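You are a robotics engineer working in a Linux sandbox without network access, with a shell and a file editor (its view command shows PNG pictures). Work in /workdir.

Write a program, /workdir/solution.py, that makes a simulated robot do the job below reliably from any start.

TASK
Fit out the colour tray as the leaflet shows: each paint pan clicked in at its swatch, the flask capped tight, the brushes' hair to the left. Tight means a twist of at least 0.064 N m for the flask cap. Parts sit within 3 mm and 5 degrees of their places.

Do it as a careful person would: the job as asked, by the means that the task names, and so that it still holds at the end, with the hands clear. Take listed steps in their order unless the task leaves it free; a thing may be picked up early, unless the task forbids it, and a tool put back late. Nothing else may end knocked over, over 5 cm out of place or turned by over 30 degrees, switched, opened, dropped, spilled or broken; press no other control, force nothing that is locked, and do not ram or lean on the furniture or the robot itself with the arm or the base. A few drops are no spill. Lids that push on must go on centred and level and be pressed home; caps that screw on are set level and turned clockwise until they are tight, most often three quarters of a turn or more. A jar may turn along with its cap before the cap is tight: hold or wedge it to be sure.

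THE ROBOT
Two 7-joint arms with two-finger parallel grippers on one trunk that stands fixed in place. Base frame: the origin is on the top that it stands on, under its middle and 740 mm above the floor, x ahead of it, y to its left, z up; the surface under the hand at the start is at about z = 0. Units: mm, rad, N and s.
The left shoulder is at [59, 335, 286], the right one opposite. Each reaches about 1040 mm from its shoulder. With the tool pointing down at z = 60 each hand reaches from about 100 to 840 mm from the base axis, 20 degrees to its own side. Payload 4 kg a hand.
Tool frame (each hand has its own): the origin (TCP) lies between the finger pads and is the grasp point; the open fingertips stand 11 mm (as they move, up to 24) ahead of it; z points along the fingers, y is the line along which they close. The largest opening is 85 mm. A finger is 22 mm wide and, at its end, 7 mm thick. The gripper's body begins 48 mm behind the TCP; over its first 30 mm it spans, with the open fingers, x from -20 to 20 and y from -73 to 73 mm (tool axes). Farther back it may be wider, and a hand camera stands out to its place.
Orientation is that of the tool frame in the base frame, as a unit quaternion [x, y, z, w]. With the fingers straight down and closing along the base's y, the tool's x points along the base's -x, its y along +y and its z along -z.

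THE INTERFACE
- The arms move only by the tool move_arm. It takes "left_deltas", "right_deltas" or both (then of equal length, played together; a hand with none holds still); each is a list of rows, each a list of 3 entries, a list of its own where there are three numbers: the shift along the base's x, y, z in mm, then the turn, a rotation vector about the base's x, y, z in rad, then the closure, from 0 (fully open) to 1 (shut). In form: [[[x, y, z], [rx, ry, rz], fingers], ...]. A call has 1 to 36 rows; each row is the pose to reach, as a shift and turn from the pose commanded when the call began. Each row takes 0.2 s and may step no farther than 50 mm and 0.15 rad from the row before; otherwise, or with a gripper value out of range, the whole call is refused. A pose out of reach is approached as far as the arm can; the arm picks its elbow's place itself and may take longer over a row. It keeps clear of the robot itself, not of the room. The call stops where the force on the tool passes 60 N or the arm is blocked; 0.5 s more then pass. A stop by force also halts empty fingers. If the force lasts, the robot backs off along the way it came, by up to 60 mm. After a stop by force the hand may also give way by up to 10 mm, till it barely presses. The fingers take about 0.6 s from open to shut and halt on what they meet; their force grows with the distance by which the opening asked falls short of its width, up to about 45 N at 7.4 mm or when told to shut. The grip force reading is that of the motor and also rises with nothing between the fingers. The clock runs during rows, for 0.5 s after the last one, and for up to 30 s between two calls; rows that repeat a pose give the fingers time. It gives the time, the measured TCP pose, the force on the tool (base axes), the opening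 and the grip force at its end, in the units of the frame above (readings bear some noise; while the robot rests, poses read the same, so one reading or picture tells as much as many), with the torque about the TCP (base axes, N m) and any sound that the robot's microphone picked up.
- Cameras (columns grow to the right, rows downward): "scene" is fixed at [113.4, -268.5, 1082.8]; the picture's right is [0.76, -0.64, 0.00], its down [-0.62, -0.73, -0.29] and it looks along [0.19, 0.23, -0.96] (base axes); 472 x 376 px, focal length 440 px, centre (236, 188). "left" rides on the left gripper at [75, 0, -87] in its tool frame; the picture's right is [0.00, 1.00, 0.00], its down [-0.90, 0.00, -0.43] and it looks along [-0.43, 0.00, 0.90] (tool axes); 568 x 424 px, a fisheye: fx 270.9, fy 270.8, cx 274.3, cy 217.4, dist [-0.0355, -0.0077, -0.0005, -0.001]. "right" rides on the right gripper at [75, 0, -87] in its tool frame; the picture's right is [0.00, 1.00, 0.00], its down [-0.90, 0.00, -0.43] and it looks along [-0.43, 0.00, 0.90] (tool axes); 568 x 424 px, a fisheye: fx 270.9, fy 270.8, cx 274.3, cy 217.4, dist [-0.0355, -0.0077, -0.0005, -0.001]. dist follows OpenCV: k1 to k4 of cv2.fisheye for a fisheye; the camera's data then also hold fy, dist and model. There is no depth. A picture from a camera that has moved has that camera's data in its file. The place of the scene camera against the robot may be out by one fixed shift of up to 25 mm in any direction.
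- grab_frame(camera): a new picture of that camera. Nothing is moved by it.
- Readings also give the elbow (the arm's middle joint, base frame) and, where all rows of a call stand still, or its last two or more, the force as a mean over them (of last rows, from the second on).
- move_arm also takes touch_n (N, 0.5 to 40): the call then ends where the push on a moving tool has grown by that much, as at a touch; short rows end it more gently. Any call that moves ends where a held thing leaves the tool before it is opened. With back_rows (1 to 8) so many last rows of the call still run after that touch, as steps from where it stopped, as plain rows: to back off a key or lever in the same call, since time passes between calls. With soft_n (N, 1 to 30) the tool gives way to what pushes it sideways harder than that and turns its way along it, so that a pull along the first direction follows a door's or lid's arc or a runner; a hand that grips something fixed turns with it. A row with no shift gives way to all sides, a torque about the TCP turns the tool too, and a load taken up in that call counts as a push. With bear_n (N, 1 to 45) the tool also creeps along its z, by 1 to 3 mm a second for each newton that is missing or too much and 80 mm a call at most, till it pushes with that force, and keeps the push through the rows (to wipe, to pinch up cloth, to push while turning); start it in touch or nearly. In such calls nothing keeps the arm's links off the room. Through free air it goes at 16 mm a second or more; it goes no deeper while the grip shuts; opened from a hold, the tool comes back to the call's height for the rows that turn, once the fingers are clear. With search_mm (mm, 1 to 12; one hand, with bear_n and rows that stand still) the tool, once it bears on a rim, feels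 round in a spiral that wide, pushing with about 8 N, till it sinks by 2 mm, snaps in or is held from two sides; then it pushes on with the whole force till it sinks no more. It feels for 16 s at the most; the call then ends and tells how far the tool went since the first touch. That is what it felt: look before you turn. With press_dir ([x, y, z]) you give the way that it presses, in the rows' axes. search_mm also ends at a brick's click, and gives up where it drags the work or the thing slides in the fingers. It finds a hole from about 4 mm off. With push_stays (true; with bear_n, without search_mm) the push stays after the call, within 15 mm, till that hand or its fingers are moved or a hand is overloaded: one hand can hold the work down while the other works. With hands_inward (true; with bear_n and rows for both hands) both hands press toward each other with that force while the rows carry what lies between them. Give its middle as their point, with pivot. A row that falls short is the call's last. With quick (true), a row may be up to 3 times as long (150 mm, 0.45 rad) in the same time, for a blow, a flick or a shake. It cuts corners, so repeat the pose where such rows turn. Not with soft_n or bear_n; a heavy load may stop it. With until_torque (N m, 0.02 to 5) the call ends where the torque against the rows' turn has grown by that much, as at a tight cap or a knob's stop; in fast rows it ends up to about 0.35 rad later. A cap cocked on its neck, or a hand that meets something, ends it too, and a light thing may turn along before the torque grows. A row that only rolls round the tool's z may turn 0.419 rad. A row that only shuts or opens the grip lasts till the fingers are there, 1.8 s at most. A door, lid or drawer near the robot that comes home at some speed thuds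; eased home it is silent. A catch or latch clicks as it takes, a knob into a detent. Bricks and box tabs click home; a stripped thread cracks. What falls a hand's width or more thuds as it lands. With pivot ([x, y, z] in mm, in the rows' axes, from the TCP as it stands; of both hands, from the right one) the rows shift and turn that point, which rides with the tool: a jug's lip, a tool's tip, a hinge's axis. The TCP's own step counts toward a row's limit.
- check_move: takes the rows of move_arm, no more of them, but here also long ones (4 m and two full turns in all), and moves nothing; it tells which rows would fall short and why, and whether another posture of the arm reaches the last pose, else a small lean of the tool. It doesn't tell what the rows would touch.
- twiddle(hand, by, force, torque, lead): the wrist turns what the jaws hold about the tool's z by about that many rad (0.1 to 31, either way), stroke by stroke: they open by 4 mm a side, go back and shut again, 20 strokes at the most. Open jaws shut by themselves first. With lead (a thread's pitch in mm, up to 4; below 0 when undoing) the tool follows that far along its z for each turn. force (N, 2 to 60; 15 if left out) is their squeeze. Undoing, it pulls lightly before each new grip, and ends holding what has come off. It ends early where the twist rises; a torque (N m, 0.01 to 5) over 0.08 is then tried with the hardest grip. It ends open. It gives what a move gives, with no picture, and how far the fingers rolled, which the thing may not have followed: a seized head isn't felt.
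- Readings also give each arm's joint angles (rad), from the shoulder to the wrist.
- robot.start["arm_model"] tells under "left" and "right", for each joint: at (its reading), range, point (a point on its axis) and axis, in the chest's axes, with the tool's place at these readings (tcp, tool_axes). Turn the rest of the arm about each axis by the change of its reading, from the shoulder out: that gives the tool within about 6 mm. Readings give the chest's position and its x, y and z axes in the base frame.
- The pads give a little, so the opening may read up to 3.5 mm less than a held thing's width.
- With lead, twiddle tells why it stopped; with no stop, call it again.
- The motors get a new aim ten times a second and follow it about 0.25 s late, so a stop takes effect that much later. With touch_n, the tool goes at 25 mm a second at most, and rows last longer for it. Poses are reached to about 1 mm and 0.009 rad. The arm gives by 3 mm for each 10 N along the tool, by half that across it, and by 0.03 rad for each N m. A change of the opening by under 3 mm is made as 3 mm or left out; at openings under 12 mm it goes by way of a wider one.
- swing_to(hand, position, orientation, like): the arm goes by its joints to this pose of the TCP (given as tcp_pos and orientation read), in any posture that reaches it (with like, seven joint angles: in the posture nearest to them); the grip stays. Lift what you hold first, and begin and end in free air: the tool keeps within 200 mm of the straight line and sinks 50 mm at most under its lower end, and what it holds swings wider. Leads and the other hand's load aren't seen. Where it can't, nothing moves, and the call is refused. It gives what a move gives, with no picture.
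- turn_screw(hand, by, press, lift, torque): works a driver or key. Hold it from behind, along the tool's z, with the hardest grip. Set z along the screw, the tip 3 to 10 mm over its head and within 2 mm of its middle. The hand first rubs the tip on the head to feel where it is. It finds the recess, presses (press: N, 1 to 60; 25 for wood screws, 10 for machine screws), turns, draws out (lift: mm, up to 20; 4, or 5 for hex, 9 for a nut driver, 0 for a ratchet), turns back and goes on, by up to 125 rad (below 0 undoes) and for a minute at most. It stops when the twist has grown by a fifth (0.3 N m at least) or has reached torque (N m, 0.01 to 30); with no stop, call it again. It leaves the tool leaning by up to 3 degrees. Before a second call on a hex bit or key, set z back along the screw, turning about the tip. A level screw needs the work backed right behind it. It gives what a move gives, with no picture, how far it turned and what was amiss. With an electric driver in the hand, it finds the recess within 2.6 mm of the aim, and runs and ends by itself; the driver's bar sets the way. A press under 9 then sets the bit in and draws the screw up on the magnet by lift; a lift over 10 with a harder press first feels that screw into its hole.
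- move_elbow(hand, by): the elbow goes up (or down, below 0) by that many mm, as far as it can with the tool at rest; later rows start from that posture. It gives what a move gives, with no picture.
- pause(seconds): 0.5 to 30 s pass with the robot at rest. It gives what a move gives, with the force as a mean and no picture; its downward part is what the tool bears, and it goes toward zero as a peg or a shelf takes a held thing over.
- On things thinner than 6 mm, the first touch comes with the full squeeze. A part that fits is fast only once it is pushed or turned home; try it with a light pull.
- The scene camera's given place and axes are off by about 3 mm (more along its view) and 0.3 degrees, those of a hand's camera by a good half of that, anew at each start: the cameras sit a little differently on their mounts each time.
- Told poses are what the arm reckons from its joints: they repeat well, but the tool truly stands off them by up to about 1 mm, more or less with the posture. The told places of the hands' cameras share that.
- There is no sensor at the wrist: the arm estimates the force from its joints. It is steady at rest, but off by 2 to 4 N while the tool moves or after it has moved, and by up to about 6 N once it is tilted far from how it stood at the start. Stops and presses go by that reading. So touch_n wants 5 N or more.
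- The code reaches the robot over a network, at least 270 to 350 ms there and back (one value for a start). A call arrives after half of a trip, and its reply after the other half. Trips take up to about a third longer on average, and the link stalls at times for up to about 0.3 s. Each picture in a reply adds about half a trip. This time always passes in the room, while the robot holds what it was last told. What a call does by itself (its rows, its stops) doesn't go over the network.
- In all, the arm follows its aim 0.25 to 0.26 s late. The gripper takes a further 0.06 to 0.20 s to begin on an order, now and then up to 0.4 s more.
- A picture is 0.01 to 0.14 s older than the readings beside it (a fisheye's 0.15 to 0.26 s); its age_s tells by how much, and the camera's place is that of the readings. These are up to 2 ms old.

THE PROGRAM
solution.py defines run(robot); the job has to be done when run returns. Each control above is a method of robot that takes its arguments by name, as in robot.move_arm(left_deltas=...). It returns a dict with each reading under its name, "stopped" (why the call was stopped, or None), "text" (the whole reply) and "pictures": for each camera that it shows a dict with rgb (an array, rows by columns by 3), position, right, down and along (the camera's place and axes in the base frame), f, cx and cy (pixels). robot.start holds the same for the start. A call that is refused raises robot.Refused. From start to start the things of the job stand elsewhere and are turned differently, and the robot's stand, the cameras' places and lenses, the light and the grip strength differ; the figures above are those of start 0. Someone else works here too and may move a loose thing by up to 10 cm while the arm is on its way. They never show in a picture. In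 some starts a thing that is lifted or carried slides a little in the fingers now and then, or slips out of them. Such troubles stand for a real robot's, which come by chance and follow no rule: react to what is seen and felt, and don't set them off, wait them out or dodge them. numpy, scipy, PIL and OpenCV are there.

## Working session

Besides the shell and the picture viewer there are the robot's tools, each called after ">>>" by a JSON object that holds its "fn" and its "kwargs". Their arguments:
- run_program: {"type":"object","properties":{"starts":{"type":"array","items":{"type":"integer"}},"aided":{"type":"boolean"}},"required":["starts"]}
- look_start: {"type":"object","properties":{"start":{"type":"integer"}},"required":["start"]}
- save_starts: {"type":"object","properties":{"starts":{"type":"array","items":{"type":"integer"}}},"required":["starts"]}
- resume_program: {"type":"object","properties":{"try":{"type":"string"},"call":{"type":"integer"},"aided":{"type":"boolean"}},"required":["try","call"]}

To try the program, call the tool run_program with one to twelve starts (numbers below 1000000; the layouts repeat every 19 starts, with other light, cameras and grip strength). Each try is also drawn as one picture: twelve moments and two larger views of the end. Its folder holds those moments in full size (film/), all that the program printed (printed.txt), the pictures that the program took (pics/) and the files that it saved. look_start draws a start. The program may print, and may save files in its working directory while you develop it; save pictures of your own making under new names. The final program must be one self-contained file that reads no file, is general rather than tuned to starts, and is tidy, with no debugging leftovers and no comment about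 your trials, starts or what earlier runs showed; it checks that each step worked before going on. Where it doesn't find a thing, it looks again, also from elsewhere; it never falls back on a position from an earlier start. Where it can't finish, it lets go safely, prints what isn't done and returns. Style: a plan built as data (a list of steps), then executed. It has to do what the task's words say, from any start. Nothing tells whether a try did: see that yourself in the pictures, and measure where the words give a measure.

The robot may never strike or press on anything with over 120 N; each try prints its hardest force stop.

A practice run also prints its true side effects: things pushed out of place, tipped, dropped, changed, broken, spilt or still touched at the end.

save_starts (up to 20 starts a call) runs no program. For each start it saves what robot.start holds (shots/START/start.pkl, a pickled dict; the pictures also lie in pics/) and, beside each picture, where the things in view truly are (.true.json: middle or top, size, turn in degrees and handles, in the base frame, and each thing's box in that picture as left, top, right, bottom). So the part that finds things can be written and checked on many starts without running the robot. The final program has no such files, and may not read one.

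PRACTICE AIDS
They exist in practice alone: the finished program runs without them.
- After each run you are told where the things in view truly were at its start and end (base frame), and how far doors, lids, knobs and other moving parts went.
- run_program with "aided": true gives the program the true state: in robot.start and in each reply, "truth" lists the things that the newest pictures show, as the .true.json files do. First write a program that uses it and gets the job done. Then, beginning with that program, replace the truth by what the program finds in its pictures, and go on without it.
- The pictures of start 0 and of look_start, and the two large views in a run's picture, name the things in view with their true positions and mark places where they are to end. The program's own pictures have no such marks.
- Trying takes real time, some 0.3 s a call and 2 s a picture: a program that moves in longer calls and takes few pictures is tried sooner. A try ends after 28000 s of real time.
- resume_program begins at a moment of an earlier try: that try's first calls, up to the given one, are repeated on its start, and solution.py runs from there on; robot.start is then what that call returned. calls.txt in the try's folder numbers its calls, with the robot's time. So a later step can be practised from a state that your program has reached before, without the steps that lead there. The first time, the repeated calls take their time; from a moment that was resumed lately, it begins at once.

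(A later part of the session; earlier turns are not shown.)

```bash
cd /workdir && cat src/a_head.py src/b_model.py
```

```text
"""Fits out the colour tray: pans, eraser, tile, cups, flask, cap and brushes, in the leaflet's order.

Units are mm, rad, N and s. The tray's own axes are X to the leaflet's right and Y to its back.
"""
import contextlib
import functools
import itertools
import math
import re
from dataclasses import dataclass, field, replace

import cv2
import numpy as np
from scipy.optimize import linear_sum_assignment
from scipy.spatial.transform import Rotation as Rot

DEG = math.pi / 180
UP = np.array([0.0, 0.0, 1.0])


def unit(angle):
    return np.array([math.cos(angle), math.sin(angle), 0.0])


def about_z(angle):
    return Rot.from_rotvec(angle * UP)


def wrap(angle, period=2 * math.pi):
    return (angle + period / 2) % period - period / 2


def heading(vector):
    return math.atan2(vector[1], vector[0])


def apart(a, b):
    """Distance as seen from above."""
    return math.hypot(a[0] - b[0], a[1] - b[1])


@dataclass
class Pose:
    place: np.ndarray
    turn: Rot

    @staticmethod
    def flat(x, y, z, yaw):
        return Pose(np.array([x, y, z], float), about_z(yaw))

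    @property
    def yaw(self):
        return heading(self.turn.apply([1.0, 0, 0]))

    def at(self, points):
        return self.place + self.turn.apply(np.array(points, float))

    def inverse(self):
        return Pose(-self.turn.inv().apply(self.place), self.turn.inv())

    def __mul__(self, other):
        return Pose(self.at(other.place), self.turn * other.turn)

    def moved(self, shift=(0, 0, 0), spin=(0, 0, 0)):
        return Pose(self.place + np.array(shift, float), Rot.from_rotvec(spin) * self.turn)


# ---------------------------------------------------------------- the kit

TRAY = (316, 194)
PLATE, FLOOR = 19.0, 14.0    # heights of the tray's white plate and of its wells' floors
RAIL_TOP, NOTCH = 34.0, 25.0
RAILS = (-90, -12)
EITHER, BRIGHT, DARK, WARM = range(4)    # an outline's inside against its outside
OUTWARD = np.array([(0, 0, 0), (-1, -1, -1), (1, 1, 1), (-1, 0, 1)])    # how red, green and blue then change
NEAR, FAR = 1, -1            # an edge counts only where both of its faces are turned to the camera, or just one


def edge(point, outward, inside=EITHER, half=0, other=UP):
    """A point of an edge between two faces, with their normals."""
    return (*point, *outward, inside, half, *other)


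def outline(z, size, inside=EITHER, half=0, middle=(0, 0), spacing=3.0):
    """Edges along a level circle (one size) or rectangle (two)."""
    if len(size) == 1:
        angles = np.linspace(0, 2 * math.pi, int(math.pi * size[0] / spacing), endpoint=False)
        places = [(angle, size[0] / 2, 0) for angle in angles]
    else:
        places = [(k * math.pi / 2, size[k % 2] / 2, t) for k, length in enumerate(np.tile(size[::-1], 2) - 4)
                  for t in np.linspace(-length / 2, length / 2, max(2, int(length / spacing) + 1))]
    return np.array([edge((*middle, z) + depth * unit(angle) + t * unit(angle + math.pi / 2), unit(angle), inside, half)
                     for angle, depth, t in places])


def barrel(stations):
    """The silhouette of a brass part that lies on its side, from rows of place along x, radius and axis height."""
    def radial(angle):
        return np.roll(unit(angle), 1)

    rows = []
    for angle in np.radians(range(0, 360, 15)):
        for k, (x, radius, height) in enumerate(stations):
            point = (x, 0, height) + radius * radial(angle)
            if k in (0, len(stations) - 1):
                rows.append(edge(point, (np.sign(x), 0, 0), WARM, FAR, radial(angle)))
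            else:
                rows.append(edge(point, radial(angle - 7.5 * DEG), WARM, FAR, radial(angle + 7.5 * DEG)))
    return np.array(rows)


def patch(z, size, middle=(0, 0)):
    """Points spread over a level rectangle."""
    x, y = np.meshgrid(np.linspace(-0.5, 0.5, 7) * size[0], np.linspace(-0.5, 0.5, 7) * size[1])
    return np.stack([x.ravel() + middle[0], y.ravel() + middle[1], np.full(x.size, z)], 1)


def brush_edges():
    """The handle's sides and end, and both ends of the ferrule; the hair points along -x."""
    sides = [edge((x, 4.5 * side, 4.5), (0, side, 0)) for x in range(-22, 48, 4) for side in (-1, 1)]
    ends = [edge((x, y, z), (way, 0, 0), inside) for y in np.linspace(-1.5, 1.5, 6)
            for x, z, way, inside in ((-53.2, 7.5, -1, BRIGHT), (-25, 8.5, 1, BRIGHT), (75, 5, 1, EITHER))]
    return np.array(sides + ends, float)


@dataclass(eq=False)
class Kind:
    """A sort of part, in one way of resting on the table. Its own origin is the middle of its foot."""
    name: str
    size: tuple          # seen from above: a diameter, or lengths along its x and y
    height: float        # of the top that is seen from above
    symmetry: int        # how many turns about z leave it the same
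    edges: np.ndarray
    face: np.ndarray     # points that show its colour
    tips: float          # how far over its foot the fingertips end when it is gripped
    well: tuple = ()
    warm: np.ndarray = None          # points that are brass or brown
    warmth: float = 0.3              # their saturation, at least
    brightness: tuple = (0.2, 9)     # of the face, against the table
    saturation: float = 1.0          # at most
    mottle: float = 1.0              # at most
    turned: 'Kind' = None            # if it has tipped over: what it becomes when its x is turned upward

    @property
    def upright(self):
        return self.turned.upright if self.turned else self

    @property
    def round(self):
        return len(self.size) == 1

    @property
    def radius(self):
        return np.linalg.norm(self.size) / 2

    @property
    def top(self):
        return self.edges[:, 2].max()

    def halo(self):
        """Points all round it, a little way off."""
        return outline(self.height, tuple(length + 22 for length in self.size), spacing=5)[:, :3]


PAN = Kind('pan', (19, 30), 11, 2,
           np.vstack([outline(11, (16.5, 27.5), DARK, spacing=2), outline(11, (19.2, 30.2), BRIGHT, spacing=2)]),
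           patch(11, (10, 17)), 7.0, (19.8, 30.8), mottle=0.15)
ERASER = Kind('eraser', (22, 34), 16, 2, outline(15.7, (22, 34), spacing=2), patch(16, (13, 22)), 7.5, (23.2, 35.2),
              brightness=(1.3, 2.6), saturation=0.25, mottle=0.05)
TILE = Kind('tile', (100, 48), 15, 2, outline(14.7, (100, 48), BRIGHT), patch(15, (80, 36)), 7.0, (101.3, 49.1),
            brightness=(1.5, 9), saturation=0.2)
CUP = Kind('cup', (37.5,), 28, 12,
           np.vstack([outline(27.3, (37.2,), WARM, FAR, spacing=2), outline(28, (37.2,), BRIGHT, NEAR, spacing=2),
                      outline(0.5, (32,), WARM, NEAR, spacing=2)]),
           patch(28, (22, 22)), 12.0, (33.1,), warm=patch(28, (22, 22)))
FLASK = Kind('flask', (34, 34), 42, 4,
             np.vstack([outline(41.5, (33.7, 33.7), EITHER, FAR), outline(52, (18,), BRIGHT, spacing=2),
                        outline(0.5, (33.7, 33.7), DARK, NEAR)]),
             outline(42, (27, 27), spacing=2)[:, :3], 18.0, (35.2, 35.2),
             warm=patch(52, (11, 11)), brightness=(0, 1.5), saturation=0.5)
CAP = Kind('cap', (25.5,), 13, 12,
           np.vstack([outline(12.7, (25.3,), spacing=2), outline(0.3, (25.5,), DARK, NEAR)]),
           patch(13, (14, 14)), 3.0, warm=patch(13, (14, 14)), mottle=0.085)
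BRUSH = Kind('brush', (150, 9), 9, 1, brush_edges(), patch(5, (70, 5), (15, 0)), -1.0,
             warm=patch(5, (6, 1), (-58, 0)), warmth=0.1)


def tipped(turned, size, height, symmetry=1, edges=None, **changes):
    """A part that has tipped over. One that lies on its side has its top toward +x."""
    edges = outline(height - 0.3, size, spacing=2) if edges is None else edges
    face = patch(height, (0.55 * size[0], 0.55 * size[-1]))
    brass = face if turned.warm is not None else None
    return replace(turned, **{**dict(size=size, height=height, symmetry=symmetry, edges=edges, face=face, warm=brass,
                                     tips=max(3.0, height / 2 - 6), turned=turned), **changes})


WHITE = dict(brightness=(1.5, 9), saturation=0.18)
PAN_SIDE = tipped(PAN, (11, 30), 19, **WHITE)
CUP_SIDE = tipped(CUP, (28, 35), 35, edges=barrel([(x, 16 + max(0, x - 7) / 2.7, 17.3 + x / 11) for x in np.linspace(-14, 14, 13)]))
CAP_SIDE = tipped(CAP, (13, 25.5), 25.5, edges=barrel([(x, 12.7, 12.7) for x in np.linspace(-6.5, 6.5, 8)]), mottle=1)
TIPPED = [PAN_SIDE, tipped(PAN, (11, 19), 30, **WHITE), tipped(PAN_SIDE, (19, 30), 11, 2),
          tipped(ERASER, (16, 34), 22, 2), tipped(ERASER, (16, 22), 34, 2),
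          CUP_SIDE, tipped(CUP_SIDE, (33,), 28, 12), CAP_SIDE, tipped(CAP_SIDE, (25.5,), 13, 12),
          tipped(FLASK, (42, 34), 34, warm=patch(25, (3, 8), (28, 0)))]

# Hue (degrees), saturation and brightness against the grey table.
PAINTS = {
    'yellow': (51, 0.46, 1.62), 'orange': (23, 0.52, 1.57), 'red': (2, 0.68, 1.66), 'pink': (338, 0.30, 1.54),
    'purple': (270, 0.60, 1.54), 'blue': (229, 0.59, 1.47), 'teal': (185, 0.61, 1.43), 'green': (100, 0.61, 1.31),
    'buff': (39, 0.27, 1.55), 'umber': (18, 0.54, 1.05), 'grey': (217, 0.12, 1.27), 'black': (225, 0.11, 0.49)}

PAN_WELLS = [(-132 + 29 * k, y) for y in (55, 1) for k in range(6)]
SWATCHES = [(x, 83.4 if y > 30 else -22.4) for x, y in PAN_WELLS]
WELLS = {**{well: PAN for well in PAN_WELLS},
         (62, 2): ERASER, (94, -60): TILE, (122, 60): CUP, (122, 2): CUP, (62, 60): FLASK}


def tray_edges(filled):
    parts = [outline(PLATE, (306.4, 184.3), BRIGHT, spacing=7)]
    parts += [outline(PLATE, kind.well, DARK, middle=well, spacing=6)
              for well, kind in WELLS.items() if well not in filled]
    parts += [outline(PLATE, (21.8, 9.8), DARK, middle=swatch, spacing=8) for swatch in SWATCHES]
    return np.vstack(parts)
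```

```bash
cd /workdir && cat src/c_view.py src/d_find.py
```

```text
# ---------------------------------------------------------------- pictures and edge fits

class View:
    """A hand camera's picture, with its lens and the part of it that the gripper leaves free."""

    def __init__(self, picture, opening, mount):
        self.picture = picture
        self.image = cv2.GaussianBlur(picture['rgb'].astype(np.float32), (0, 0), 0.6)
        self.focal, self.centre = np.array([[picture['f'], picture['fy']], [picture['cx'], picture['cy']]])
        self.gap, self.flank = 1.93 * (opening / 2 - 2), 2.6 * (opening / 2 + 22)
        self.set_mount(mount)

    def grey(self):
        """The colour of the table, which is the commonest of the dull colours in the picture."""
        colours = self.image[4:240:4, 100:460:4].reshape(-1, 3)
        dull = (np.ptp(colours, axis=1) < 0.4 * colours.max(1)) & (colours.min(1) > 40) & (colours.max(1) < 215)
        return np.median(colours[dull] if dull.any() else colours, 0) + 1

    def set_mount(self, mount):
        """Corrects the told camera by a shift (mm) and a turn (mrad) in its own axes."""
        told = np.array([self.picture[key] for key in ('right', 'down', 'along')], float)
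        self.place = np.array(self.picture['position'], float) + mount[:3] @ told
        self.axes = Rot.from_rotvec(mount[3:] / 1000).as_matrix().T @ told

    def pixels(self, points):
        q = (points - self.place) @ self.axes.T
        across = np.hypot(q[..., 0], q[..., 1]) + 1e-9
        angle = np.minimum(np.arctan2(across, q[..., 2]), 1.3)
        bent = angle * np.polyval([*self.picture['dist'][::-1], 1], angle * angle)
        return self.centre + self.focal * q[..., :2] * (bent / across)[..., None]

    def shows(self, pixels):
        side, row = np.abs(pixels[..., 0] - self.centre[0]), pixels[..., 1]
        inside = (row > 3) & (np.hypot(side, row - self.centre[1]) < 266)
        return inside & ((row < 240) | ((side < self.gap) & (row < 330)) | ((side > self.flank) & (row < 290)))

    def covers(self, points):
        """Whether these points show, and from near enough."""
        return np.linalg.norm(points.mean(0) - self.place) < 480 and self.shows(self.pixels(points)).mean() > 0.95

    def sample(self, pixels):
        pixels = pixels.astype(np.float32)
        return cv2.remap(self.image, pixels[..., 0], pixels[..., 1], cv2.INTER_LINEAR)

    def colours(self, points):
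        """The colours at those of the points that show."""
        pixels = self.pixels(points)
        pixels = pixels[self.shows(pixels)]
        return self.sample(pixels[None])[0] if len(pixels) else np.zeros((0, 3))

    def from_above(self, middle, half, z, step):
        """The plane at height z as a square picture (columns along x, rows along y), and where it is valid."""
        ticks = np.arange(-half, half + step / 2, step)
        x, y = np.meshgrid(middle[0] + ticks, middle[1] + ticks)
        points = np.dstack([x, y, np.full_like(x, z)])
        pixels = self.pixels(points)
        return self.sample(pixels), self.shows(pixels), points


SLIDE = np.eye(6)[[0, 1, 5]] * [[1], [1], [DEG]]
SLIDE_AND_RISE = np.vstack([SLIDE, np.eye(6)[2]])


@dataclass
class Fit:
    pose: Pose
    share: float = 0.0
    seen: float = 0.0
    matches: tuple = ()


def clearest(fits):
    return max(filter(None, fits), key=lambda fit: fit.share, default=None)


def robust_step(slopes, misses, stiffness):
    """The step that best takes up the misses, little swayed by outliers and held back by a prior."""
    step = np.zeros(slopes.shape[1])
    for scale in (1.5, 0.8, 0.5, 0.5):
        weighted = slopes.T / (1 + ((misses - slopes @ step) / scale) ** 2)
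        step = np.linalg.solve(weighted @ slopes + np.diag(stiffness), weighted @ misses)
    return step


def fit_edges(view, edges, pose, reach, freedoms=SLIDE):
    """Lays a model's edges on the picture's. Each freedom is a shift and a turn; the first ones are searched."""
    for stage in range(3):
        points, outward, other = pose.at(edges[:, :3]), pose.turn.apply(edges[:, 3:6]), pose.turn.apply(edges[:, 8:])
        pixels = view.pixels(points)
        wanted = edges[:, 7] * ((view.place - points) * outward).sum(1) * ((view.place - points) * other).sum(1) >= 0
        used = wanted & view.shows(pixels)
        if used.sum() < 8:
            return Fit(pose)
        points, outward, pixels, model = points[used], outward[used], pixels[used], edges[used]
        along = view.pixels(points + np.cross(other[used], outward)) - pixels
        normal = along[:, ::-1] * [1, -1] / np.linalg.norm(along, axis=1)[:, None]
        normal *= np.sign(((view.pixels(points + outward) - pixels) * normal).sum(1))[:, None]
        slopes = np.stack([((view.pixels(points + f[:3] + np.cross(f[3:], points - pose.place)) - pixels)
                            * normal).sum(1) for f in freedoms], 1)
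        searched = slopes[:, :len(reach)]
        span = int(2 * (np.abs(searched) @ reach).max()) + 2 if stage == 0 else 3
        profile = view.sample(pixels[:, None] + normal[:, None] * (np.arange(-span - 2, span + 3) / 2)[:, None])
        rise = profile[:, 4:] - profile[:, :-4]
        strength = np.linalg.norm(rise, axis=2) * ((rise * OUTWARD[model[:, 6:7].astype(int)]).sum(2) >= 0)
        rows = np.arange(len(points))
        if stage == 0:
            counts = np.clip(np.abs(searched).max(0) * reach / 1.2, 1, 12).astype(int)
            grid = np.array(list(itertools.product(*[np.linspace(-r, r, 2 * n + 1) for r, n in zip(reach, counts)])))
            index = np.rint(2 * grid @ searched.T).astype(int) + span
            gain = np.sqrt(np.minimum(strength, 150))[rows, index].mean(1)
            step = np.zeros(len(freedoms))
            step[:len(reach)] = grid[np.argmax(gain * (1 - 0.03 * ((grid / reach) ** 2).sum(1)))]
        else:
            peak = np.clip(strength.argmax(1), 1, 2 * span - 1)
            before, top, after = (strength[rows, peak + k] for k in (-1, 0, 1))
            misses = (peak - span + np.clip((before - after) / (2 * (before - 2 * top + after) - 1e-6), -1, 1)) / 2
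            good = (top > 14) & (top >= before) & (top >= after)
            step = robust_step(slopes[good], misses[good], np.full(len(freedoms), 0.3))
            good &= np.abs(misses - slopes @ step) < 0.9
        pose = pose.moved(*np.split(step @ freedoms, 2))
    matches = model[good, :3], (pixels + normal * misses[:, None])[good], normal[good]
    return Fit(pose, good.mean(), used.sum() / wanted.sum(), matches)


# ---------------------------------------------------------------- finding things

def tray_pattern(step, filled):
    """The tray's light and dark areas as a square picture, with the even part taken out."""
    ticks = np.arange(-200, 201, step)
    x, y = np.meshgrid(ticks, ticks)

    def box(middle, size):
        return (np.abs(x - middle[0]) < size[0] / 2) & (np.abs(y - middle[1]) < size[-1] / 2)

    pattern = 2.0 * box((0, 0), (306, 184)) - box((0, 0), TRAY)
    for well, kind in WELLS.items():
        pattern[box(well, kind.well)] = 0.3 if well in filled else -0.6
    for rail in RAILS:
        pattern[box((rail, -64), (9, 50))] = -0.6
    pattern = cv2.GaussianBlur(pattern.astype(np.float32), (0, 0), 0.8)
    return pattern - cv2.GaussianBlur(pattern, (0, 0), 20 / step)


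def refit_tray(view, pose, filled):
    """The tray near a known pose, or None."""
    fit = fit_edges(view, tray_edges(filled), pose, np.array([6, 6, 2.0]), SLIDE_AND_RISE)
    return fit if fit.share > 0.5 and fit.seen > 0.2 else None


def find_tray(view, filled):
    """The tray anywhere in the picture, or None."""
    step = 4
    image, valid, points = view.from_above(view.place + 110 * view.axes[2], 440, PLATE, step)
    level = np.log(image.min(2) + 30)
    spread = [cv2.GaussianBlur(a.astype(np.float32), (0, 0), 20 / step) for a in (level * valid, valid)]
    relief = (np.clip(level - spread[0] / (spread[1] + 1e-6), -0.3, 0.3) * valid).astype(np.float32)
    pattern, peaks = tray_pattern(step, filled), []
    for degrees in range(0, 360, 3):
        spin = cv2.getRotationMatrix2D(((len(pattern) - 1) / 2,) * 2, -degrees, 1)
        scores = cv2.filter2D(relief, -1, cv2.warpAffine(pattern, spin, pattern.shape), borderType=cv2.BORDER_CONSTANT)
        _, score, _, (column, row) = cv2.minMaxLoc(scores)
        peaks.append((score, *points[row, column, :2], degrees * DEG))
    fits = [refit_tray(view, Pose.flat(x, y, 0, yaw), filled) for _, x, y, yaw in sorted(peaks)[-4:]]
    return clearest(fits)


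def calibrate(views, fits):
    """The camera's mount and the tray's pose that explain several pictures of the tray together."""
    def misses(guess):
        tray, found = Pose.flat(guess[6], guess[7], 0, guess[8] / 1000), []
        for view, fit in zip(views, fits):
            view.set_mount(guess[:6])
            points, pixels, normals = fit.matches
            found.append(((view.pixels(tray.at(points)) - pixels) * normals).sum(1))
        return np.concatenate(found)

    guess = np.array([0] * 6 + [*fits[0].pose.place[:2], 1000 * fits[0].pose.yaw], float)
    for _ in range(2):
        now = misses(guess)
        slopes = np.stack([(misses(guess + 0.01 * e) - now) / 0.01 for e in np.eye(9)], 1)
        guess = guess + robust_step(slopes, -now, [1, 1, 1, 0.3, 0.3, 0.3, 0, 0, 0])
    return guess[:6], Pose.flat(guess[6], guess[7], 0, guess[8] / 1000)


@dataclass(eq=False)
class Sighting:
    kind: Kind
    pose: Pose
    tint: np.ndarray     # its colour, as tint_of gives it
    share: float         # of its edges that were found
    distance: float      # from the camera
    score: float = 0.9   # how well its outline stood out
    votes: list = field(default_factory=list)    # the share in each picture that should show it

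    @property
    def support(self):
        return np.count_nonzero(self.votes)

    @property
    def quality(self):
        agreement = (self.support + 0.5) / (len(self.votes) + 1)
        return self.score * agreement + 0.3 * sum(self.votes) / max(self.support, 1)

    @property
    def doubtful(self):
        return (self.quality < 0.72 and self.support < 4) or (self.support < 2 and self.distance > 330)

    def overlaps(self, other):
        return apart(self.pose.place, other.pose.place) < 0.4 * (min(self.kind.size) + min(other.kind.size))

    def repeats(self, other):
        return self.kind is other.kind and apart(self.pose.place, other.pose.place) < 7

    def put_to_vote(self, view):
        again = sight(view, self.kind, self.pose, (4, 4, 6))
        if again and apart(again.pose.place, self.pose.place) < 5:
            self.votes.append(again.share)
        elif view.covers(self.pose.at(self.kind.edges[:, :3])):
            self.votes.append(0.0)


def hsv(colour):
    return cv2.cvtColor(np.float32([[colour]]), cv2.COLOR_RGB2HSV)[0, 0]


def tint_of(hue, saturation, brightness):
    """A colour as a point, so that like colours lie close together. Bright light washes out the vivid ones."""
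    return min(saturation, 0.55) * unit(hue * DEG) + 0.5 * math.log(min(brightness, 1.65) + 0.01) * UP


def appearance(view, kind, pose):
    """The colour of what lies at this pose, and whether it looks like a thing of this kind on the table."""
    face, around = view.colours(pose.at(kind.face)), view.colours(pose.at(kind.halo))
    if len(face) < 30 or len(around) < 10:
        return None, False
    colour, table = np.median(face, 0), view.grey if kind is BRUSH else np.median(around, 0)
    hue, saturation, brightness = hsv(colour / (table + 1))
    mottle = np.linalg.norm(face - colour, axis=1).mean() / (np.linalg.norm(colour) + 20)
    even = kind is BRUSH or np.mean(np.linalg.norm(around - table, axis=1) < 0.25 * np.linalg.norm(table)) > 0.4
    likely = (even and hsv(table / view.grey)[1] < 0.2 and saturation <= kind.saturation and mottle <= kind.mottle
              and kind.brightness[0] < brightness < kind.brightness[1])
    if likely and kind.warm is not None:
        warm = view.colours(pose.at(kind.warm))
        warm_hue, warm_saturation, _ = hsv(np.median(warm, 0) / (table + 1)) if len(warm) else (0, 0, 0)
        likely = 12 < warm_hue < 55 and warm_saturation > kind.warmth
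    return tint_of(hue, saturation, 1.0 if kind is BRUSH else brightness), likely


def sight(view, kind, pose, reach=(3, 3, 6), score=0.9, proof=0.6):
    """A thing of this kind lying near this pose, or None. From near, that share of its edges is proof enough."""
    freedoms = SLIDE[:2] if kind.round else SLIDE
    fit = fit_edges(view, kind.edges, pose, np.array(reach[:len(freedoms)], float), freedoms)
    tint, likely = appearance(view, kind, fit.pose)
    distance = np.linalg.norm(view.place - fit.pose.place)
    unmistakable = distance < 210 and fit.share > proof and tint is not None
    if fit.share > 0.3 and fit.seen > 0.8 and (likely or unmistakable):
        return Sighting(kind, fit.pose, tint, fit.share, distance, score)
    return None


def sight_tipped(view, kind, pose):
    """The same for a part that has tipped over, whose turn the outline alone doesn't tell."""
    poses = [pose.moved(spin=degrees * DEG * UP) for degrees in range(0, 360 // kind.symmetry, 30)]
    reach = (0.4 * kind.radius, 0.4 * kind.radius, 15)
    one = clearest(sight(view, kind, pose, reach) for pose in poses if appearance(view, kind, pose)[1])
    return one and replace(one, score=0.9 * one.share)


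def find_parts(view, kinds, skip):
    """All things of these kinds whose outlines show in the picture, but for those at places to skip."""
    step, level, margin, bins = 1.7, 11, 45, 18
    image, valid, points = view.from_above(view.place + 90 * view.axes[2], 400, level, step)
    gx, gy = (cv2.Sobel(image, cv2.CV_32F, *order) / 8 for order in ((1, 0), (0, 1)))
    xx, yy, xy = (np.einsum('ijk,ijk->ij', a, b) for a, b in ((gx, gx), (gy, gy), (gx, gy)))
    scale = 100 * valid / (xx + yy + 5.0 ** 2)
    edgeness = [np.pad((((xx - yy) * math.cos(a) + 2 * xy * math.sin(a)) * scale).astype(np.int16), margin)
                for a in np.linspace(0, 2 * math.pi, bins, endpoint=False)]
    found, n = [], len(valid)
    for kind in kinds:
        zoom = (view.place[2] - level) / (view.place[2] - kind.edges[0, 2])
        ring = outline(0, kind.size, spacing=kind.radius / 4)
        symmetry = max(2, kind.symmetry)
        yaws = [0] if kind.round else np.linspace(0, 2 * math.pi / symmetry, int(2 * kind.radius / symmetry), False)
        scores = np.zeros((len(yaws), n, n), np.int16)
        for score, yaw in zip(scores, yaws):
            cells = np.rint(about_z(yaw).apply(ring[:, :3]) * min(zoom, 1.3) / step).astype(int) + margin
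            ways = np.rint((np.arctan2(ring[:, 4], ring[:, 3]) + yaw) / math.pi * bins).astype(int) % bins
            for (column, row, _), way in zip(cells, ways):
                score += edgeness[way][row:row + n, column:column + n]
        best = scores.max(0)
        peaks = (best > (48 if kind.turned else 55) * len(ring)) & (best >= cv2.dilate(best, np.ones((13, 13))))
        for row, column in np.argwhere(peaks):
            x, y, _ = view.place + (points[row, column] - view.place) / zoom
            pose = Pose.flat(x, y, 0, yaws[scores[:, row, column].argmax()])
            if skip(kind, pose.place):
                continue
            if kind.turned:
                found.append(sight_tipped(view, kind, pose))
            elif appearance(view, kind, pose)[1]:
                found.append(sight(view, kind, pose, score=best[row, column] / 100 / len(ring)))
    return list(filter(None, found))


def find_brushes(view):
    """Red and blue handles of a brush's length that have hair at one end."""
    step = 1.5
    image, valid, points = view.from_above(view.place + 90 * view.axes[2], 400, 16, step)
    hue, saturation, _ = cv2.split(cv2.cvtColor(image / view.grey, cv2.COLOR_RGB2HSV))
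    found = []
    for wanted, tolerance in ((0, 11), (218, 20)):
        mask = valid & (np.abs(wrap(hue - wanted, 360)) < tolerance) & (saturation > 0.4)
        mask = cv2.morphologyEx(mask.astype(np.uint8), cv2.MORPH_CLOSE, np.ones((3, 3)))
        for contour in cv2.findContours(mask, cv2.RETR_EXTERNAL, cv2.CHAIN_APPROX_NONE)[0]:
            thickness, length = step * np.sort(cv2.minAreaRect(contour)[1])
            if 80 < length < 120 and thickness < 16:
                rim = points[contour[:, 0, 1], contour[:, 0, 0]]
                axis = np.linalg.svd(rim - rim.mean(0), full_matrices=False)[2][0]
                poses = [Pose.flat(*(rim.mean(0) - 24 * way)[:2], 11.5, heading(way)) for way in (axis, -axis)]
                found.append(clearest(sight(view, BRUSH, pose, (3, 3, 1)) for pose in poses))
    return list(filter(None, found))
```

```bash
cd /workdir && cat src/e_arm.py src/f_bench.py
```

```text
# ---------------------------------------------------------------- the arms

DOWN = Rot.from_quat([0, 1, 0, 0])
UPPER_ARM, FOREARM, HAND = 420.8, 314.3, 309.5    # the last from the wrist to the TCP
LEAST_SPAN, MOST_SPAN = 238.0, 690.0              # from the shoulder to the wrist
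OPEN = 85.0


class Mishap(Exception):
    """Something didn't go as it should; the message tells what."""


def tool_turn(yaw, lean):
    """Fingers down, closing across the yaw and leaning about that line (below 0: toward the camera)."""
    return about_z(yaw) * DOWN * Rot.from_rotvec([0, lean, 0])


def yaw_and_lean(turn):
    yaw = heading(turn.apply([0, 1.0, 0])) - math.pi / 2
    return yaw, math.asin(-turn.apply(UP) @ unit(yaw))


def fingertips(opening):
    """How far the fingertips stand ahead of the TCP."""
    return math.sqrt(57 ** 2 - (opening / 2 - 6) ** 2) - 33.1


def hand_balls(pose, opening):
    """The fingers, knuckles, camera and wrist as rows of middle and radius."""
    tip, inner = fingertips(opening), opening / 2
    finger = [(x, inner + 3.5, tip - 3.5, 3.5) for x in (-7.5, 0, 7.5)]
    finger += [(x, inner + 6, tip - 18, 6) for x in (-5, 5)]
    finger += [(0, inner + 13, tip - 40, 13), (0, inner / 2 + 32, -58, 20)]
    body = [(75, 0, -100, 28), (45, 0, -120, 28), (0, 0, -100, 42)] + [(0, 0, z, 48) for z in (-160, -230, -HAND)]
    balls = np.array([(x, side * y, z, r) for x, y, z, r in finger for side in (-1, 1)] + body, float)
    return np.column_stack([pose.at(balls[:, :3]), balls[:, 3]])


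def steps_along(path):
    """Poses along a path (a function of 0 to 1), no farther apart than a row may step."""
    count = 1
    while True:
        poses = [path(k / count) for k in range(count + 1)]
        excess = max(max(np.linalg.norm(a.place - b.place) / 48, (a.turn * b.turn.inv()).magnitude() / 0.145)
                     for a, b in zip(poses, poses[1:]))
        if excess <= 1:
            return poses[1:]
        count = math.ceil(count * excess)


def line(start, goal):
    spin = (goal.turn * start.turn.inv()).as_rotvec()
    return steps_along(lambda t: start.moved(t * (goal.place - start.place), t * spin))


def raised(pose, height):
    return pose.moved(max(0.0, height - pose.place[2]) * UP)


class Arm:
    def __init__(self, robot, side):
        self.robot, self.side = robot, side
        self.outward = 1 if side == 'left' else -1
        self.shoulder = np.array([60.0, 330.0 * self.outward, 286.0])
        self.reply = robot.start
        self.opening = OPEN          # as last asked for
        self.mount = np.zeros(6)     # how the camera sits against its told place
        self.clicked = False         # whether the last thing heard was a part snapping in

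    def reading(self, name):
        return np.array(self.reply[f'{self.side}_{name}'], float)

    @property
    def pose(self):
        return Pose(self.reading('tcp_pos'), Rot.from_quat(self.reading('orientation')))

    @property
    def width(self):
        return float(self.reading('gripper_width'))

    def look(self):
        return View(self.robot.grab_frame(camera=self.side)['pictures'][self.side], self.width, self.mount)

    def station(self, bearing, radius, height, roll, lean):
        """A pose given in degrees and mm about the shoulder, mirrored for the two arms."""
        bearing = -self.outward * bearing * DEG
        return Pose(self.shoulder * [1, 1, 0] + radius * unit(bearing) + height * UP,
                    tool_turn(bearing + self.outward * roll * DEG, lean * DEG))

    def wrist(self, pose):
        return pose.at([0, 0, -HAND]) - self.shoulder

    def polar(self, pose, roll_near=math.pi):
        """The wrist's radius and bearing from the shoulder, and the tool's height, roll from that bearing and lean."""
        wrist, (yaw, lean) = self.wrist(pose), yaw_and_lean(pose.turn)
        roll = roll_near + wrap(yaw - heading(wrist) - roll_near)
        return np.array([math.hypot(*wrist[:2]), heading(wrist), pose.place[2], roll, lean])

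    def from_polar(self, polar):
        radius, bearing, height, roll, lean = polar
        rise, turn = height + HAND * math.cos(lean) - self.shoulder[2], tool_turn(bearing + roll, lean)
        radius = max(radius, math.sqrt(max(0.0, LEAST_SPAN ** 2 - rise ** 2)))
        return Pose(self.shoulder + radius * unit(bearing) + rise * UP + turn.apply(HAND * UP), turn)

    def reaches(self, pose):
        """The last joint can't roll the camera through the side that faces the shoulder."""
        _, bearing, _, roll, _ = self.polar(pose)
        span = np.linalg.norm(self.wrist(pose))
        return LEAST_SPAN < span < MOST_SPAN and abs(roll - math.pi) < 163 * DEG and abs(bearing) < 160 * DEG

    def forearm_balls(self, pose):
        """The forearm with the elbow up, thicker toward the elbow, whose place is less sure."""
        wrist = self.wrist(pose)
        span = min(np.linalg.norm(wrist), UPPER_ARM + FOREARM - 1)
        rise = math.asin(wrist[2] / span) + math.acos((UPPER_ARM ** 2 + span ** 2 - FOREARM ** 2) / (2 * UPPER_ARM * span))
        elbow = UPPER_ARM * (math.cos(rise) * unit(heading(wrist)) + math.sin(rise) * UP)
        return np.array([(*(self.shoulder + wrist + t * (elbow - wrist)), 48 + 25 * t) for t in (0.25, 0.5, 0.75, 1)])

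    def ends(self, goal, height):
        """The polar places at that height over the tool and over the goal."""
        rolled = math.pi - self.outward * self.reading('joint angles')[6]
        return self.polar(raised(self.pose, height), rolled), self.polar(raised(goal, height))

    def detours(self, a, b):
        """Rows of polar places by which to go round something on the way from a to b."""
        bearings = (a[1], b[1], (a[1] + b[1]) / 2, -self.outward * 55 * DEG)
        rows = []
        for level, attitude in itertools.product((max(a[2], b[2]), max(a[2], b[2]) + 110), (a[3:], b[3:])):
            rows += [([radius, bearing, level, *attitude],) for radius in (a[0], b[0], 240) for bearing in bearings]
            rows += [([240, a[1], level, *attitude], [240, b[1], level, *end[3:]]) for end in (a, b)]
        return [tuple(map(np.array, row)) for row in rows if self.reaches(self.from_polar(row[0]))]

    def route(self, goal, height, vias=()):
        """Straight up to the height, round the shoulder by way of those polar places, and straight down."""
        start, (a, b) = self.pose, self.ends(goal, height)
        first, last = raised(start, height), raised(goal, height)
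        poses = line(start, first) + [first] if first.place[2] > start.place[2] + 5 else []
        for p, q in itertools.pairwise([a, *vias, b]):
            poses += steps_along(lambda t: self.from_polar(p + t * (q - p)) if t else [start, *poses][-1])
        poses += [last] + line(last, goal) if last.place[2] > goal.place[2] + 5 else []
        return poses + [goal]

    def rows(self, poses, openings):
        here = self.pose
        return [[list(pose.place - here.place), list((pose.turn * here.turn.inv()).as_rotvec()), 1 - opening / OPEN]
                for pose, opening in zip(poses, openings)]

    def can_follow(self, poses):
        poses = poses[::-1][::math.ceil(len(poses) / 36)][::-1]
        reply = self.robot.check_move(**{f'{self.side}_deltas': self.rows(poses, itertools.repeat(self.opening))})
        return 'fall short' not in reply['text']

    def move(self, poses, opening=None, **options):
        """Runs through the poses; returns why it was stopped, or None."""
        self.opening = self.opening if opening is None else opening
        for first in range(0, len(poses), 36):
            rows = self.rows(poses[first:first + 36], itertools.repeat(self.opening))
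            self.reply = self.robot.move_arm(**{f'{self.side}_deltas': rows}, **options)
            for sound in re.findall(r'\b(snap|pop)\b', self.reply['text']):
                self.clicked = sound == 'snap'
            if self.reply['stopped']:
                break
        return self.reply['stopped']

    def feel_along(self, *poses, force):
        """Goes slowly from pose to pose, and stops at a touch."""
        return self.move([row for leg in itertools.pairwise([self.pose, *poses]) for row in line(*leg)], touch_n=force)

    def rise(self, by):
        self.move(line(self.pose, self.pose.moved(by * UP)))

    def let_go(self):
        here = self.pose
        self.move([here, here.moved(35 * UP)], min(OPEN, self.width + 11))

    def grip(self, opening):
        self.move([self.pose], opening)

    def follow(self, route, opening=None):
        stopped = self.move(route, opening)
        if stopped and 'left the tool' in stopped:
            raise Mishap('it slipped out of the fingers')
        miss = route[-1].inverse() * self.pose
        if stopped or np.linalg.norm(miss.place) > 6 or miss.turn.magnitude() > 0.06:
            raise Mishap(f'the {self.side} hand did not arrive')

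    def mind_elbow(self):
        """Brings the elbow back up if it has drifted to one side."""
        aside = (self.reading('elbow') - self.shoulder) @ unit(heading(self.wrist(self.pose)) + math.pi / 2)
        if not -230 < aside * self.outward < 120:
            self.reply = self.robot.move_elbow(hand=self.side, by=150)


# ---------------------------------------------------------------- what is known of the table

@dataclass
class Block:
    """An upright box or cylinder that the hands keep clear of."""
    pose: Pose
    size: tuple
    height: float

    def gaps(self, balls):
        points = self.pose.inverse().at(balls[:, :3])
        across = np.hypot(points[:, :1], points[:, 1:2]) if len(self.size) == 1 else np.abs(points[:, :2])
        beyond = np.column_stack([across, np.abs(points[:, 2] - self.height / 2)]) - np.append(self.size, self.height) / 2
        return np.linalg.norm(np.maximum(beyond, 0), axis=1) + np.minimum(beyond.max(1), 0) - balls[:, 3]


def least_gaps(blocks, balls):
    return np.min([block.gaps(balls) for block in blocks], axis=0)


def with_radius(points, radius):
    return np.column_stack([points, np.broadcast_to(radius, len(points))])


def tallest(blocks, poses, radius):
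    """The top of the tallest block within the radius of these poses, as seen from above."""
    places = np.array([pose.place for pose in poses]) * [1, 1, 0]
    return max((block.pose.place[2] + block.height for block in blocks
                if block.gaps(with_radius(places + block.pose.place[2] * UP, radius)).min() < 0), default=0.0)


ROBOT = [Block(Pose.flat(0, 0, 0, 0), (104,), 110), Block(Pose.flat(0, 0, 0, 0), (28,), 1100),
         Block(Pose.flat(0, 0, 90, 0), (150, 56), 22),
         Block(Pose.flat(60, 330, 0, 0), (100,), 340), Block(Pose.flat(60, -330, 0, 0), (100,), 340)]


PARKING = (310, 520)    # radius and height at which a hand waits, straight ahead of its shoulder


def parked(outward):
    """The room that an arm takes up while it waits."""
    return [Block(Pose.flat(60 + PARKING[0], 330 * outward, PARKING[1] - 20, 0), (160,), 400),
            Block(Pose.flat(90, 330 * outward, 280, 0), (180,), 500)]


class Chart:
    """Where the table is bare, and where leaflets, walls or other large things stand."""
    STEP, CORNER = 5.0, np.array([-400.0, -900.0])

    def __init__(self, views, blocks):
        """The blocks are the things of the job; their places count as bare."""
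        cells = self.CORNER + self.STEP * np.moveaxis(np.indices((260, 360)), 0, 2)
        points, votes = np.dstack([cells, np.zeros(cells.shape[:2])]), 0
        for view in views:
            pixels, distance = view.pixels(points), np.linalg.norm(points - view.place, axis=2)
            colours = view.sample(pixels) / view.grey
            light = colours.max(2)
            grey = (np.ptp(colours, axis=2) < np.where(light < 0.85, 0.21, 0.13) * light) & (light > 0.3) & (light < 1.3)
            votes = votes + (2 * grey - 1) * view.shows(pixels) * (distance < 750) / distance ** 2
        known = least_gaps(blocks + ROBOT, with_radius(points.reshape(-1, 3) + 12 * UP, 14)).reshape(votes.shape) < 0
        _, labels = cv2.connectedComponents(self.wide_parts((votes > 0) | known, 25).astype(np.uint8), connectivity=4)
        bare = ~self.wide_parts(labels != np.bincount(labels[known]).argmax(), 15)
        behind = cells[:, 0, 0] < 0
        free = bare | (self.distances(self.wide_parts(~bare, 130)) < -30)
        free[behind] |= free[behind.sum()]
        self.to_clutter, self.to_tall = self.distances(bare), self.distances(free)

    def wide_parts(self, mask, width):
        disc = cv2.getStructuringElement(cv2.MORPH_ELLIPSE, (int(width / self.STEP) | 1,) * 2)
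        return cv2.morphologyEx(mask.astype(np.uint8), cv2.MORPH_OPEN, disc) > 0

    def distances(self, mask):
        """To the edge of the mask; below 0 outside it."""
        inner, outer = (cv2.distanceTransform(side.astype(np.uint8), cv2.DIST_L2, 5) for side in (mask, ~mask))
        return self.STEP * (inner - outer)

    def read(self, grid, points):
        cells = np.clip(np.rint((points[:, :2] - self.CORNER) / self.STEP).astype(int), 0, np.array(grid.shape) - 1)
        return grid[cells[:, 0], cells[:, 1]]

    def room(self, points):
        """How far the bare table reaches round each point."""
        return self.read(self.to_clutter, points)

    def gaps(self, balls):
        """To the tall things, of which those ahead lean back, and to clutter, which is taken to be low."""
        back = np.clip(0.55 * balls[:, 2:3], 0, 150) * unit(0)
        tall = np.maximum(self.read(self.to_tall, balls), self.read(self.to_tall, balls[:, :3] - back))
        return tall - balls[:, 3] + np.maximum(0, balls[:, 2] - 380), np.maximum(self.room(balls), balls[:, 2] - 40) - balls[:, 3]


class Bench:
    def __init__(self):
        self.tray, self.chart, self.plan, self.sightings = None, None, [], []

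    @property
    def filled(self):
        return [step.well for step in self.plan if step.done]

    def home(self, step):
        return self.tray * Pose.flat(*step.well, step.level, 0)

    def follow_tray(self, view):
        """Updates the tray's pose from a picture; tells whether it was seen."""
        fit = refit_tray(view, self.tray, self.filled) if self.tray else None
        if fit is None or fit.share < 0.75:
            fit = clearest((fit, find_tray(view, self.filled)))
        if fit is None or fit.share < 0.6:
            return False
        self.tray = Pose.flat(*fit.pose.place[:2], 0, fit.pose.yaw)
        return True

    def read_swatches(self, views):
        """The paints in the order of the pans' wells."""
        palette, costs = np.array([tint_of(*colour) for colour in PAINTS.values()]), 0.05 * (1 - np.eye(12))
        for cost, swatch in zip(costs, SWATCHES):
            points = self.tray.at(patch(PLATE, (14, 4), swatch))
            colours = [np.median(view.colours(points), 0) / view.grey for view in views if view.covers(points)]
            if colours:
                cost += ((palette - tint_of(*hsv(np.median(colours, 0)))) ** 2).sum(1)
        return [list(PAINTS)[k] for k in linear_sum_assignment(costs)[1]]

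    def off_limits(self, kind, place):
        on_tray = (np.abs(self.tray.inverse().at(place)[:2]) < np.array(TRAY) / 2).all()
        return on_tray or not -100 < place[0] < 680 or (kind.turned and self.chart.room(place[None])[0] < 8)

    def take_in(self, views):
        """Adds the loose things that these pictures show, and lets the pictures vote on all known ones."""
        kinds = {kind for step in self.plan if not step.done for kind in step.kinds}
        found = [one for view in views for one in find_parts(view, kinds - {BRUSH}, self.off_limits)]
        found += [one for view in views for one in find_brushes(view) if not self.off_limits(BRUSH, one.pose.place)]
        for one in sorted(found, key=lambda one: one.distance):
            twin = next((other for other in self.sightings if one.repeats(other)), None)
            if twin:
                twin.score = max(twin.score, one.score)
            else:
                self.sightings.append(one)
        for one, view in itertools.product(self.sightings, views):
            one.put_to_vote(view)

    def draw_chart(self, views):
        things = [one for one in self.things().values() if one.support > 1]
        self.chart = Chart(views, self.tray_blocks() + [Block(one.pose, one.kind.size, one.kind.top) for one in things])

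    def forget(self, thing):
        self.sightings = [one for one in self.sightings if not one.overlaps(thing)]

    def spots(self):
        """The sightings in groups that lie at one place, so that only one of each group can be true."""
        groups = []
        for one in sorted(self.sightings, key=lambda one: -one.quality):
            group = next((group for group in groups if one.overlaps(group[0])), None)
            if group:
                group.append(one)
            elif one.quality > 0.4:
                groups.append([one])
        return groups

    def things(self):
        """For the steps still to do, the sightings that suit them best, all taken together."""
        steps, spots = [step for step in self.plan if not step.done], self.spots()
        choices = [[max(spot, key=step.likeness) for spot in spots] for step in steps]
        worth = np.full((len(steps), len(spots) + len(steps)), 0.5)
        for row, step, choice in zip(worth, steps, choices):
            row[:len(spots)] = [step.likeness(one) for one in choice]
        return {steps[i]: choices[i][j] for i, j in zip(*linear_sum_assignment(-worth)) if j < len(spots)}

    def tray_blocks(self):
        blocks = [Block(self.tray, TRAY, PLATE)]
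        blocks += [Block(self.tray * Pose.flat(x, -64, 0, 0), (8, 50), RAIL_TOP) for x in RAILS]
        return blocks + [Block(self.home(step), step.kind.size, step.kind.top) for step in self.plan if step.done]

    def blocks(self, but=None):
        loose = [spot[0] for spot in self.spots() if spot[0].quality > 0.55 and not (but and spot[0].overlaps(but))]
        return self.tray_blocks() + [Block(one.pose, one.kind.size, one.kind.top) for one in loose]

    def risk(self, arm, pose, hand):
        """How near the arm comes to the robot itself and to the room; the hand's balls are in the base frame."""
        balls = np.vstack([hand, arm.forearm_balls(pose)])
        to_robot = least_gaps(ROBOT + parked(-arm.outward), balls).min()
        to_tall, to_clutter = (gaps.min() for gaps in self.chart.gaps(balls)) if self.chart else (99, 99)
        return (0.1 * max(0, 30 - to_robot) + 2 * max(0, -to_robot)
                + 0.06 * max(0, 25 - to_tall) + 0.4 * max(0, -to_tall) + 0.1 * max(0, -to_clutter))

    def awkwardness(self, arm, pose, opening, blocks):
        """How ill a tool pose suits the arm and the room round it; infinite where it can't be taken."""
        if not arm.reaches(pose):
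            return math.inf
        hand, span = hand_balls(pose, opening), np.linalg.norm(arm.wrist(pose))
        near = [block for block in blocks if apart(block.pose.place, pose.place) < 160 + max(block.size) / 2]
        to_things = least_gaps(near, hand).min() if near else 99
        cost = (self.risk(arm, pose, hand) + 0.4 * max(0, 4 - to_things) + 3 * max(0, -to_things)
                + 0.02 * max(0, span - 560) + 0.2 * max(0, 255 - span))
        return cost if cost < 35 else math.inf

    def safe_route(self, arm, goal, height, opening, then=()):
        """The poses of a way to the goal that keeps clear and that the arm can follow, or None."""
        def risk_at(polar):
            pose = arm.from_polar(polar)
            return self.risk(arm, pose, hand_balls(pose, opening))

        def cost(vias):
            legs = list(itertools.pairwise([first, *vias, last]))
            lengths = [np.abs((b - a) * [1, a[0], 1, 100, HAND]).max() for a, b in legs]
            worst = max(risk_at(a + t * (b - a)) for (a, b), length in zip(legs, lengths)
                        for t in np.linspace(0, 1, int(length / 45) + 2))
            return worst + 0.002 * sum(lengths) * bool(vias)

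        def ways():
            if cost(()) < max(risk_at(first), risk_at(last)) + 1:
                yield ()
            yield from sorted([(), *arm.detours(first, last)], key=cost)[:4]

        first, last = arm.ends(goal, height)
        routes = (arm.route(goal, height, vias) for vias in ways())
        return next((route for route in routes if arm.can_follow([*route, *then])), None)
```

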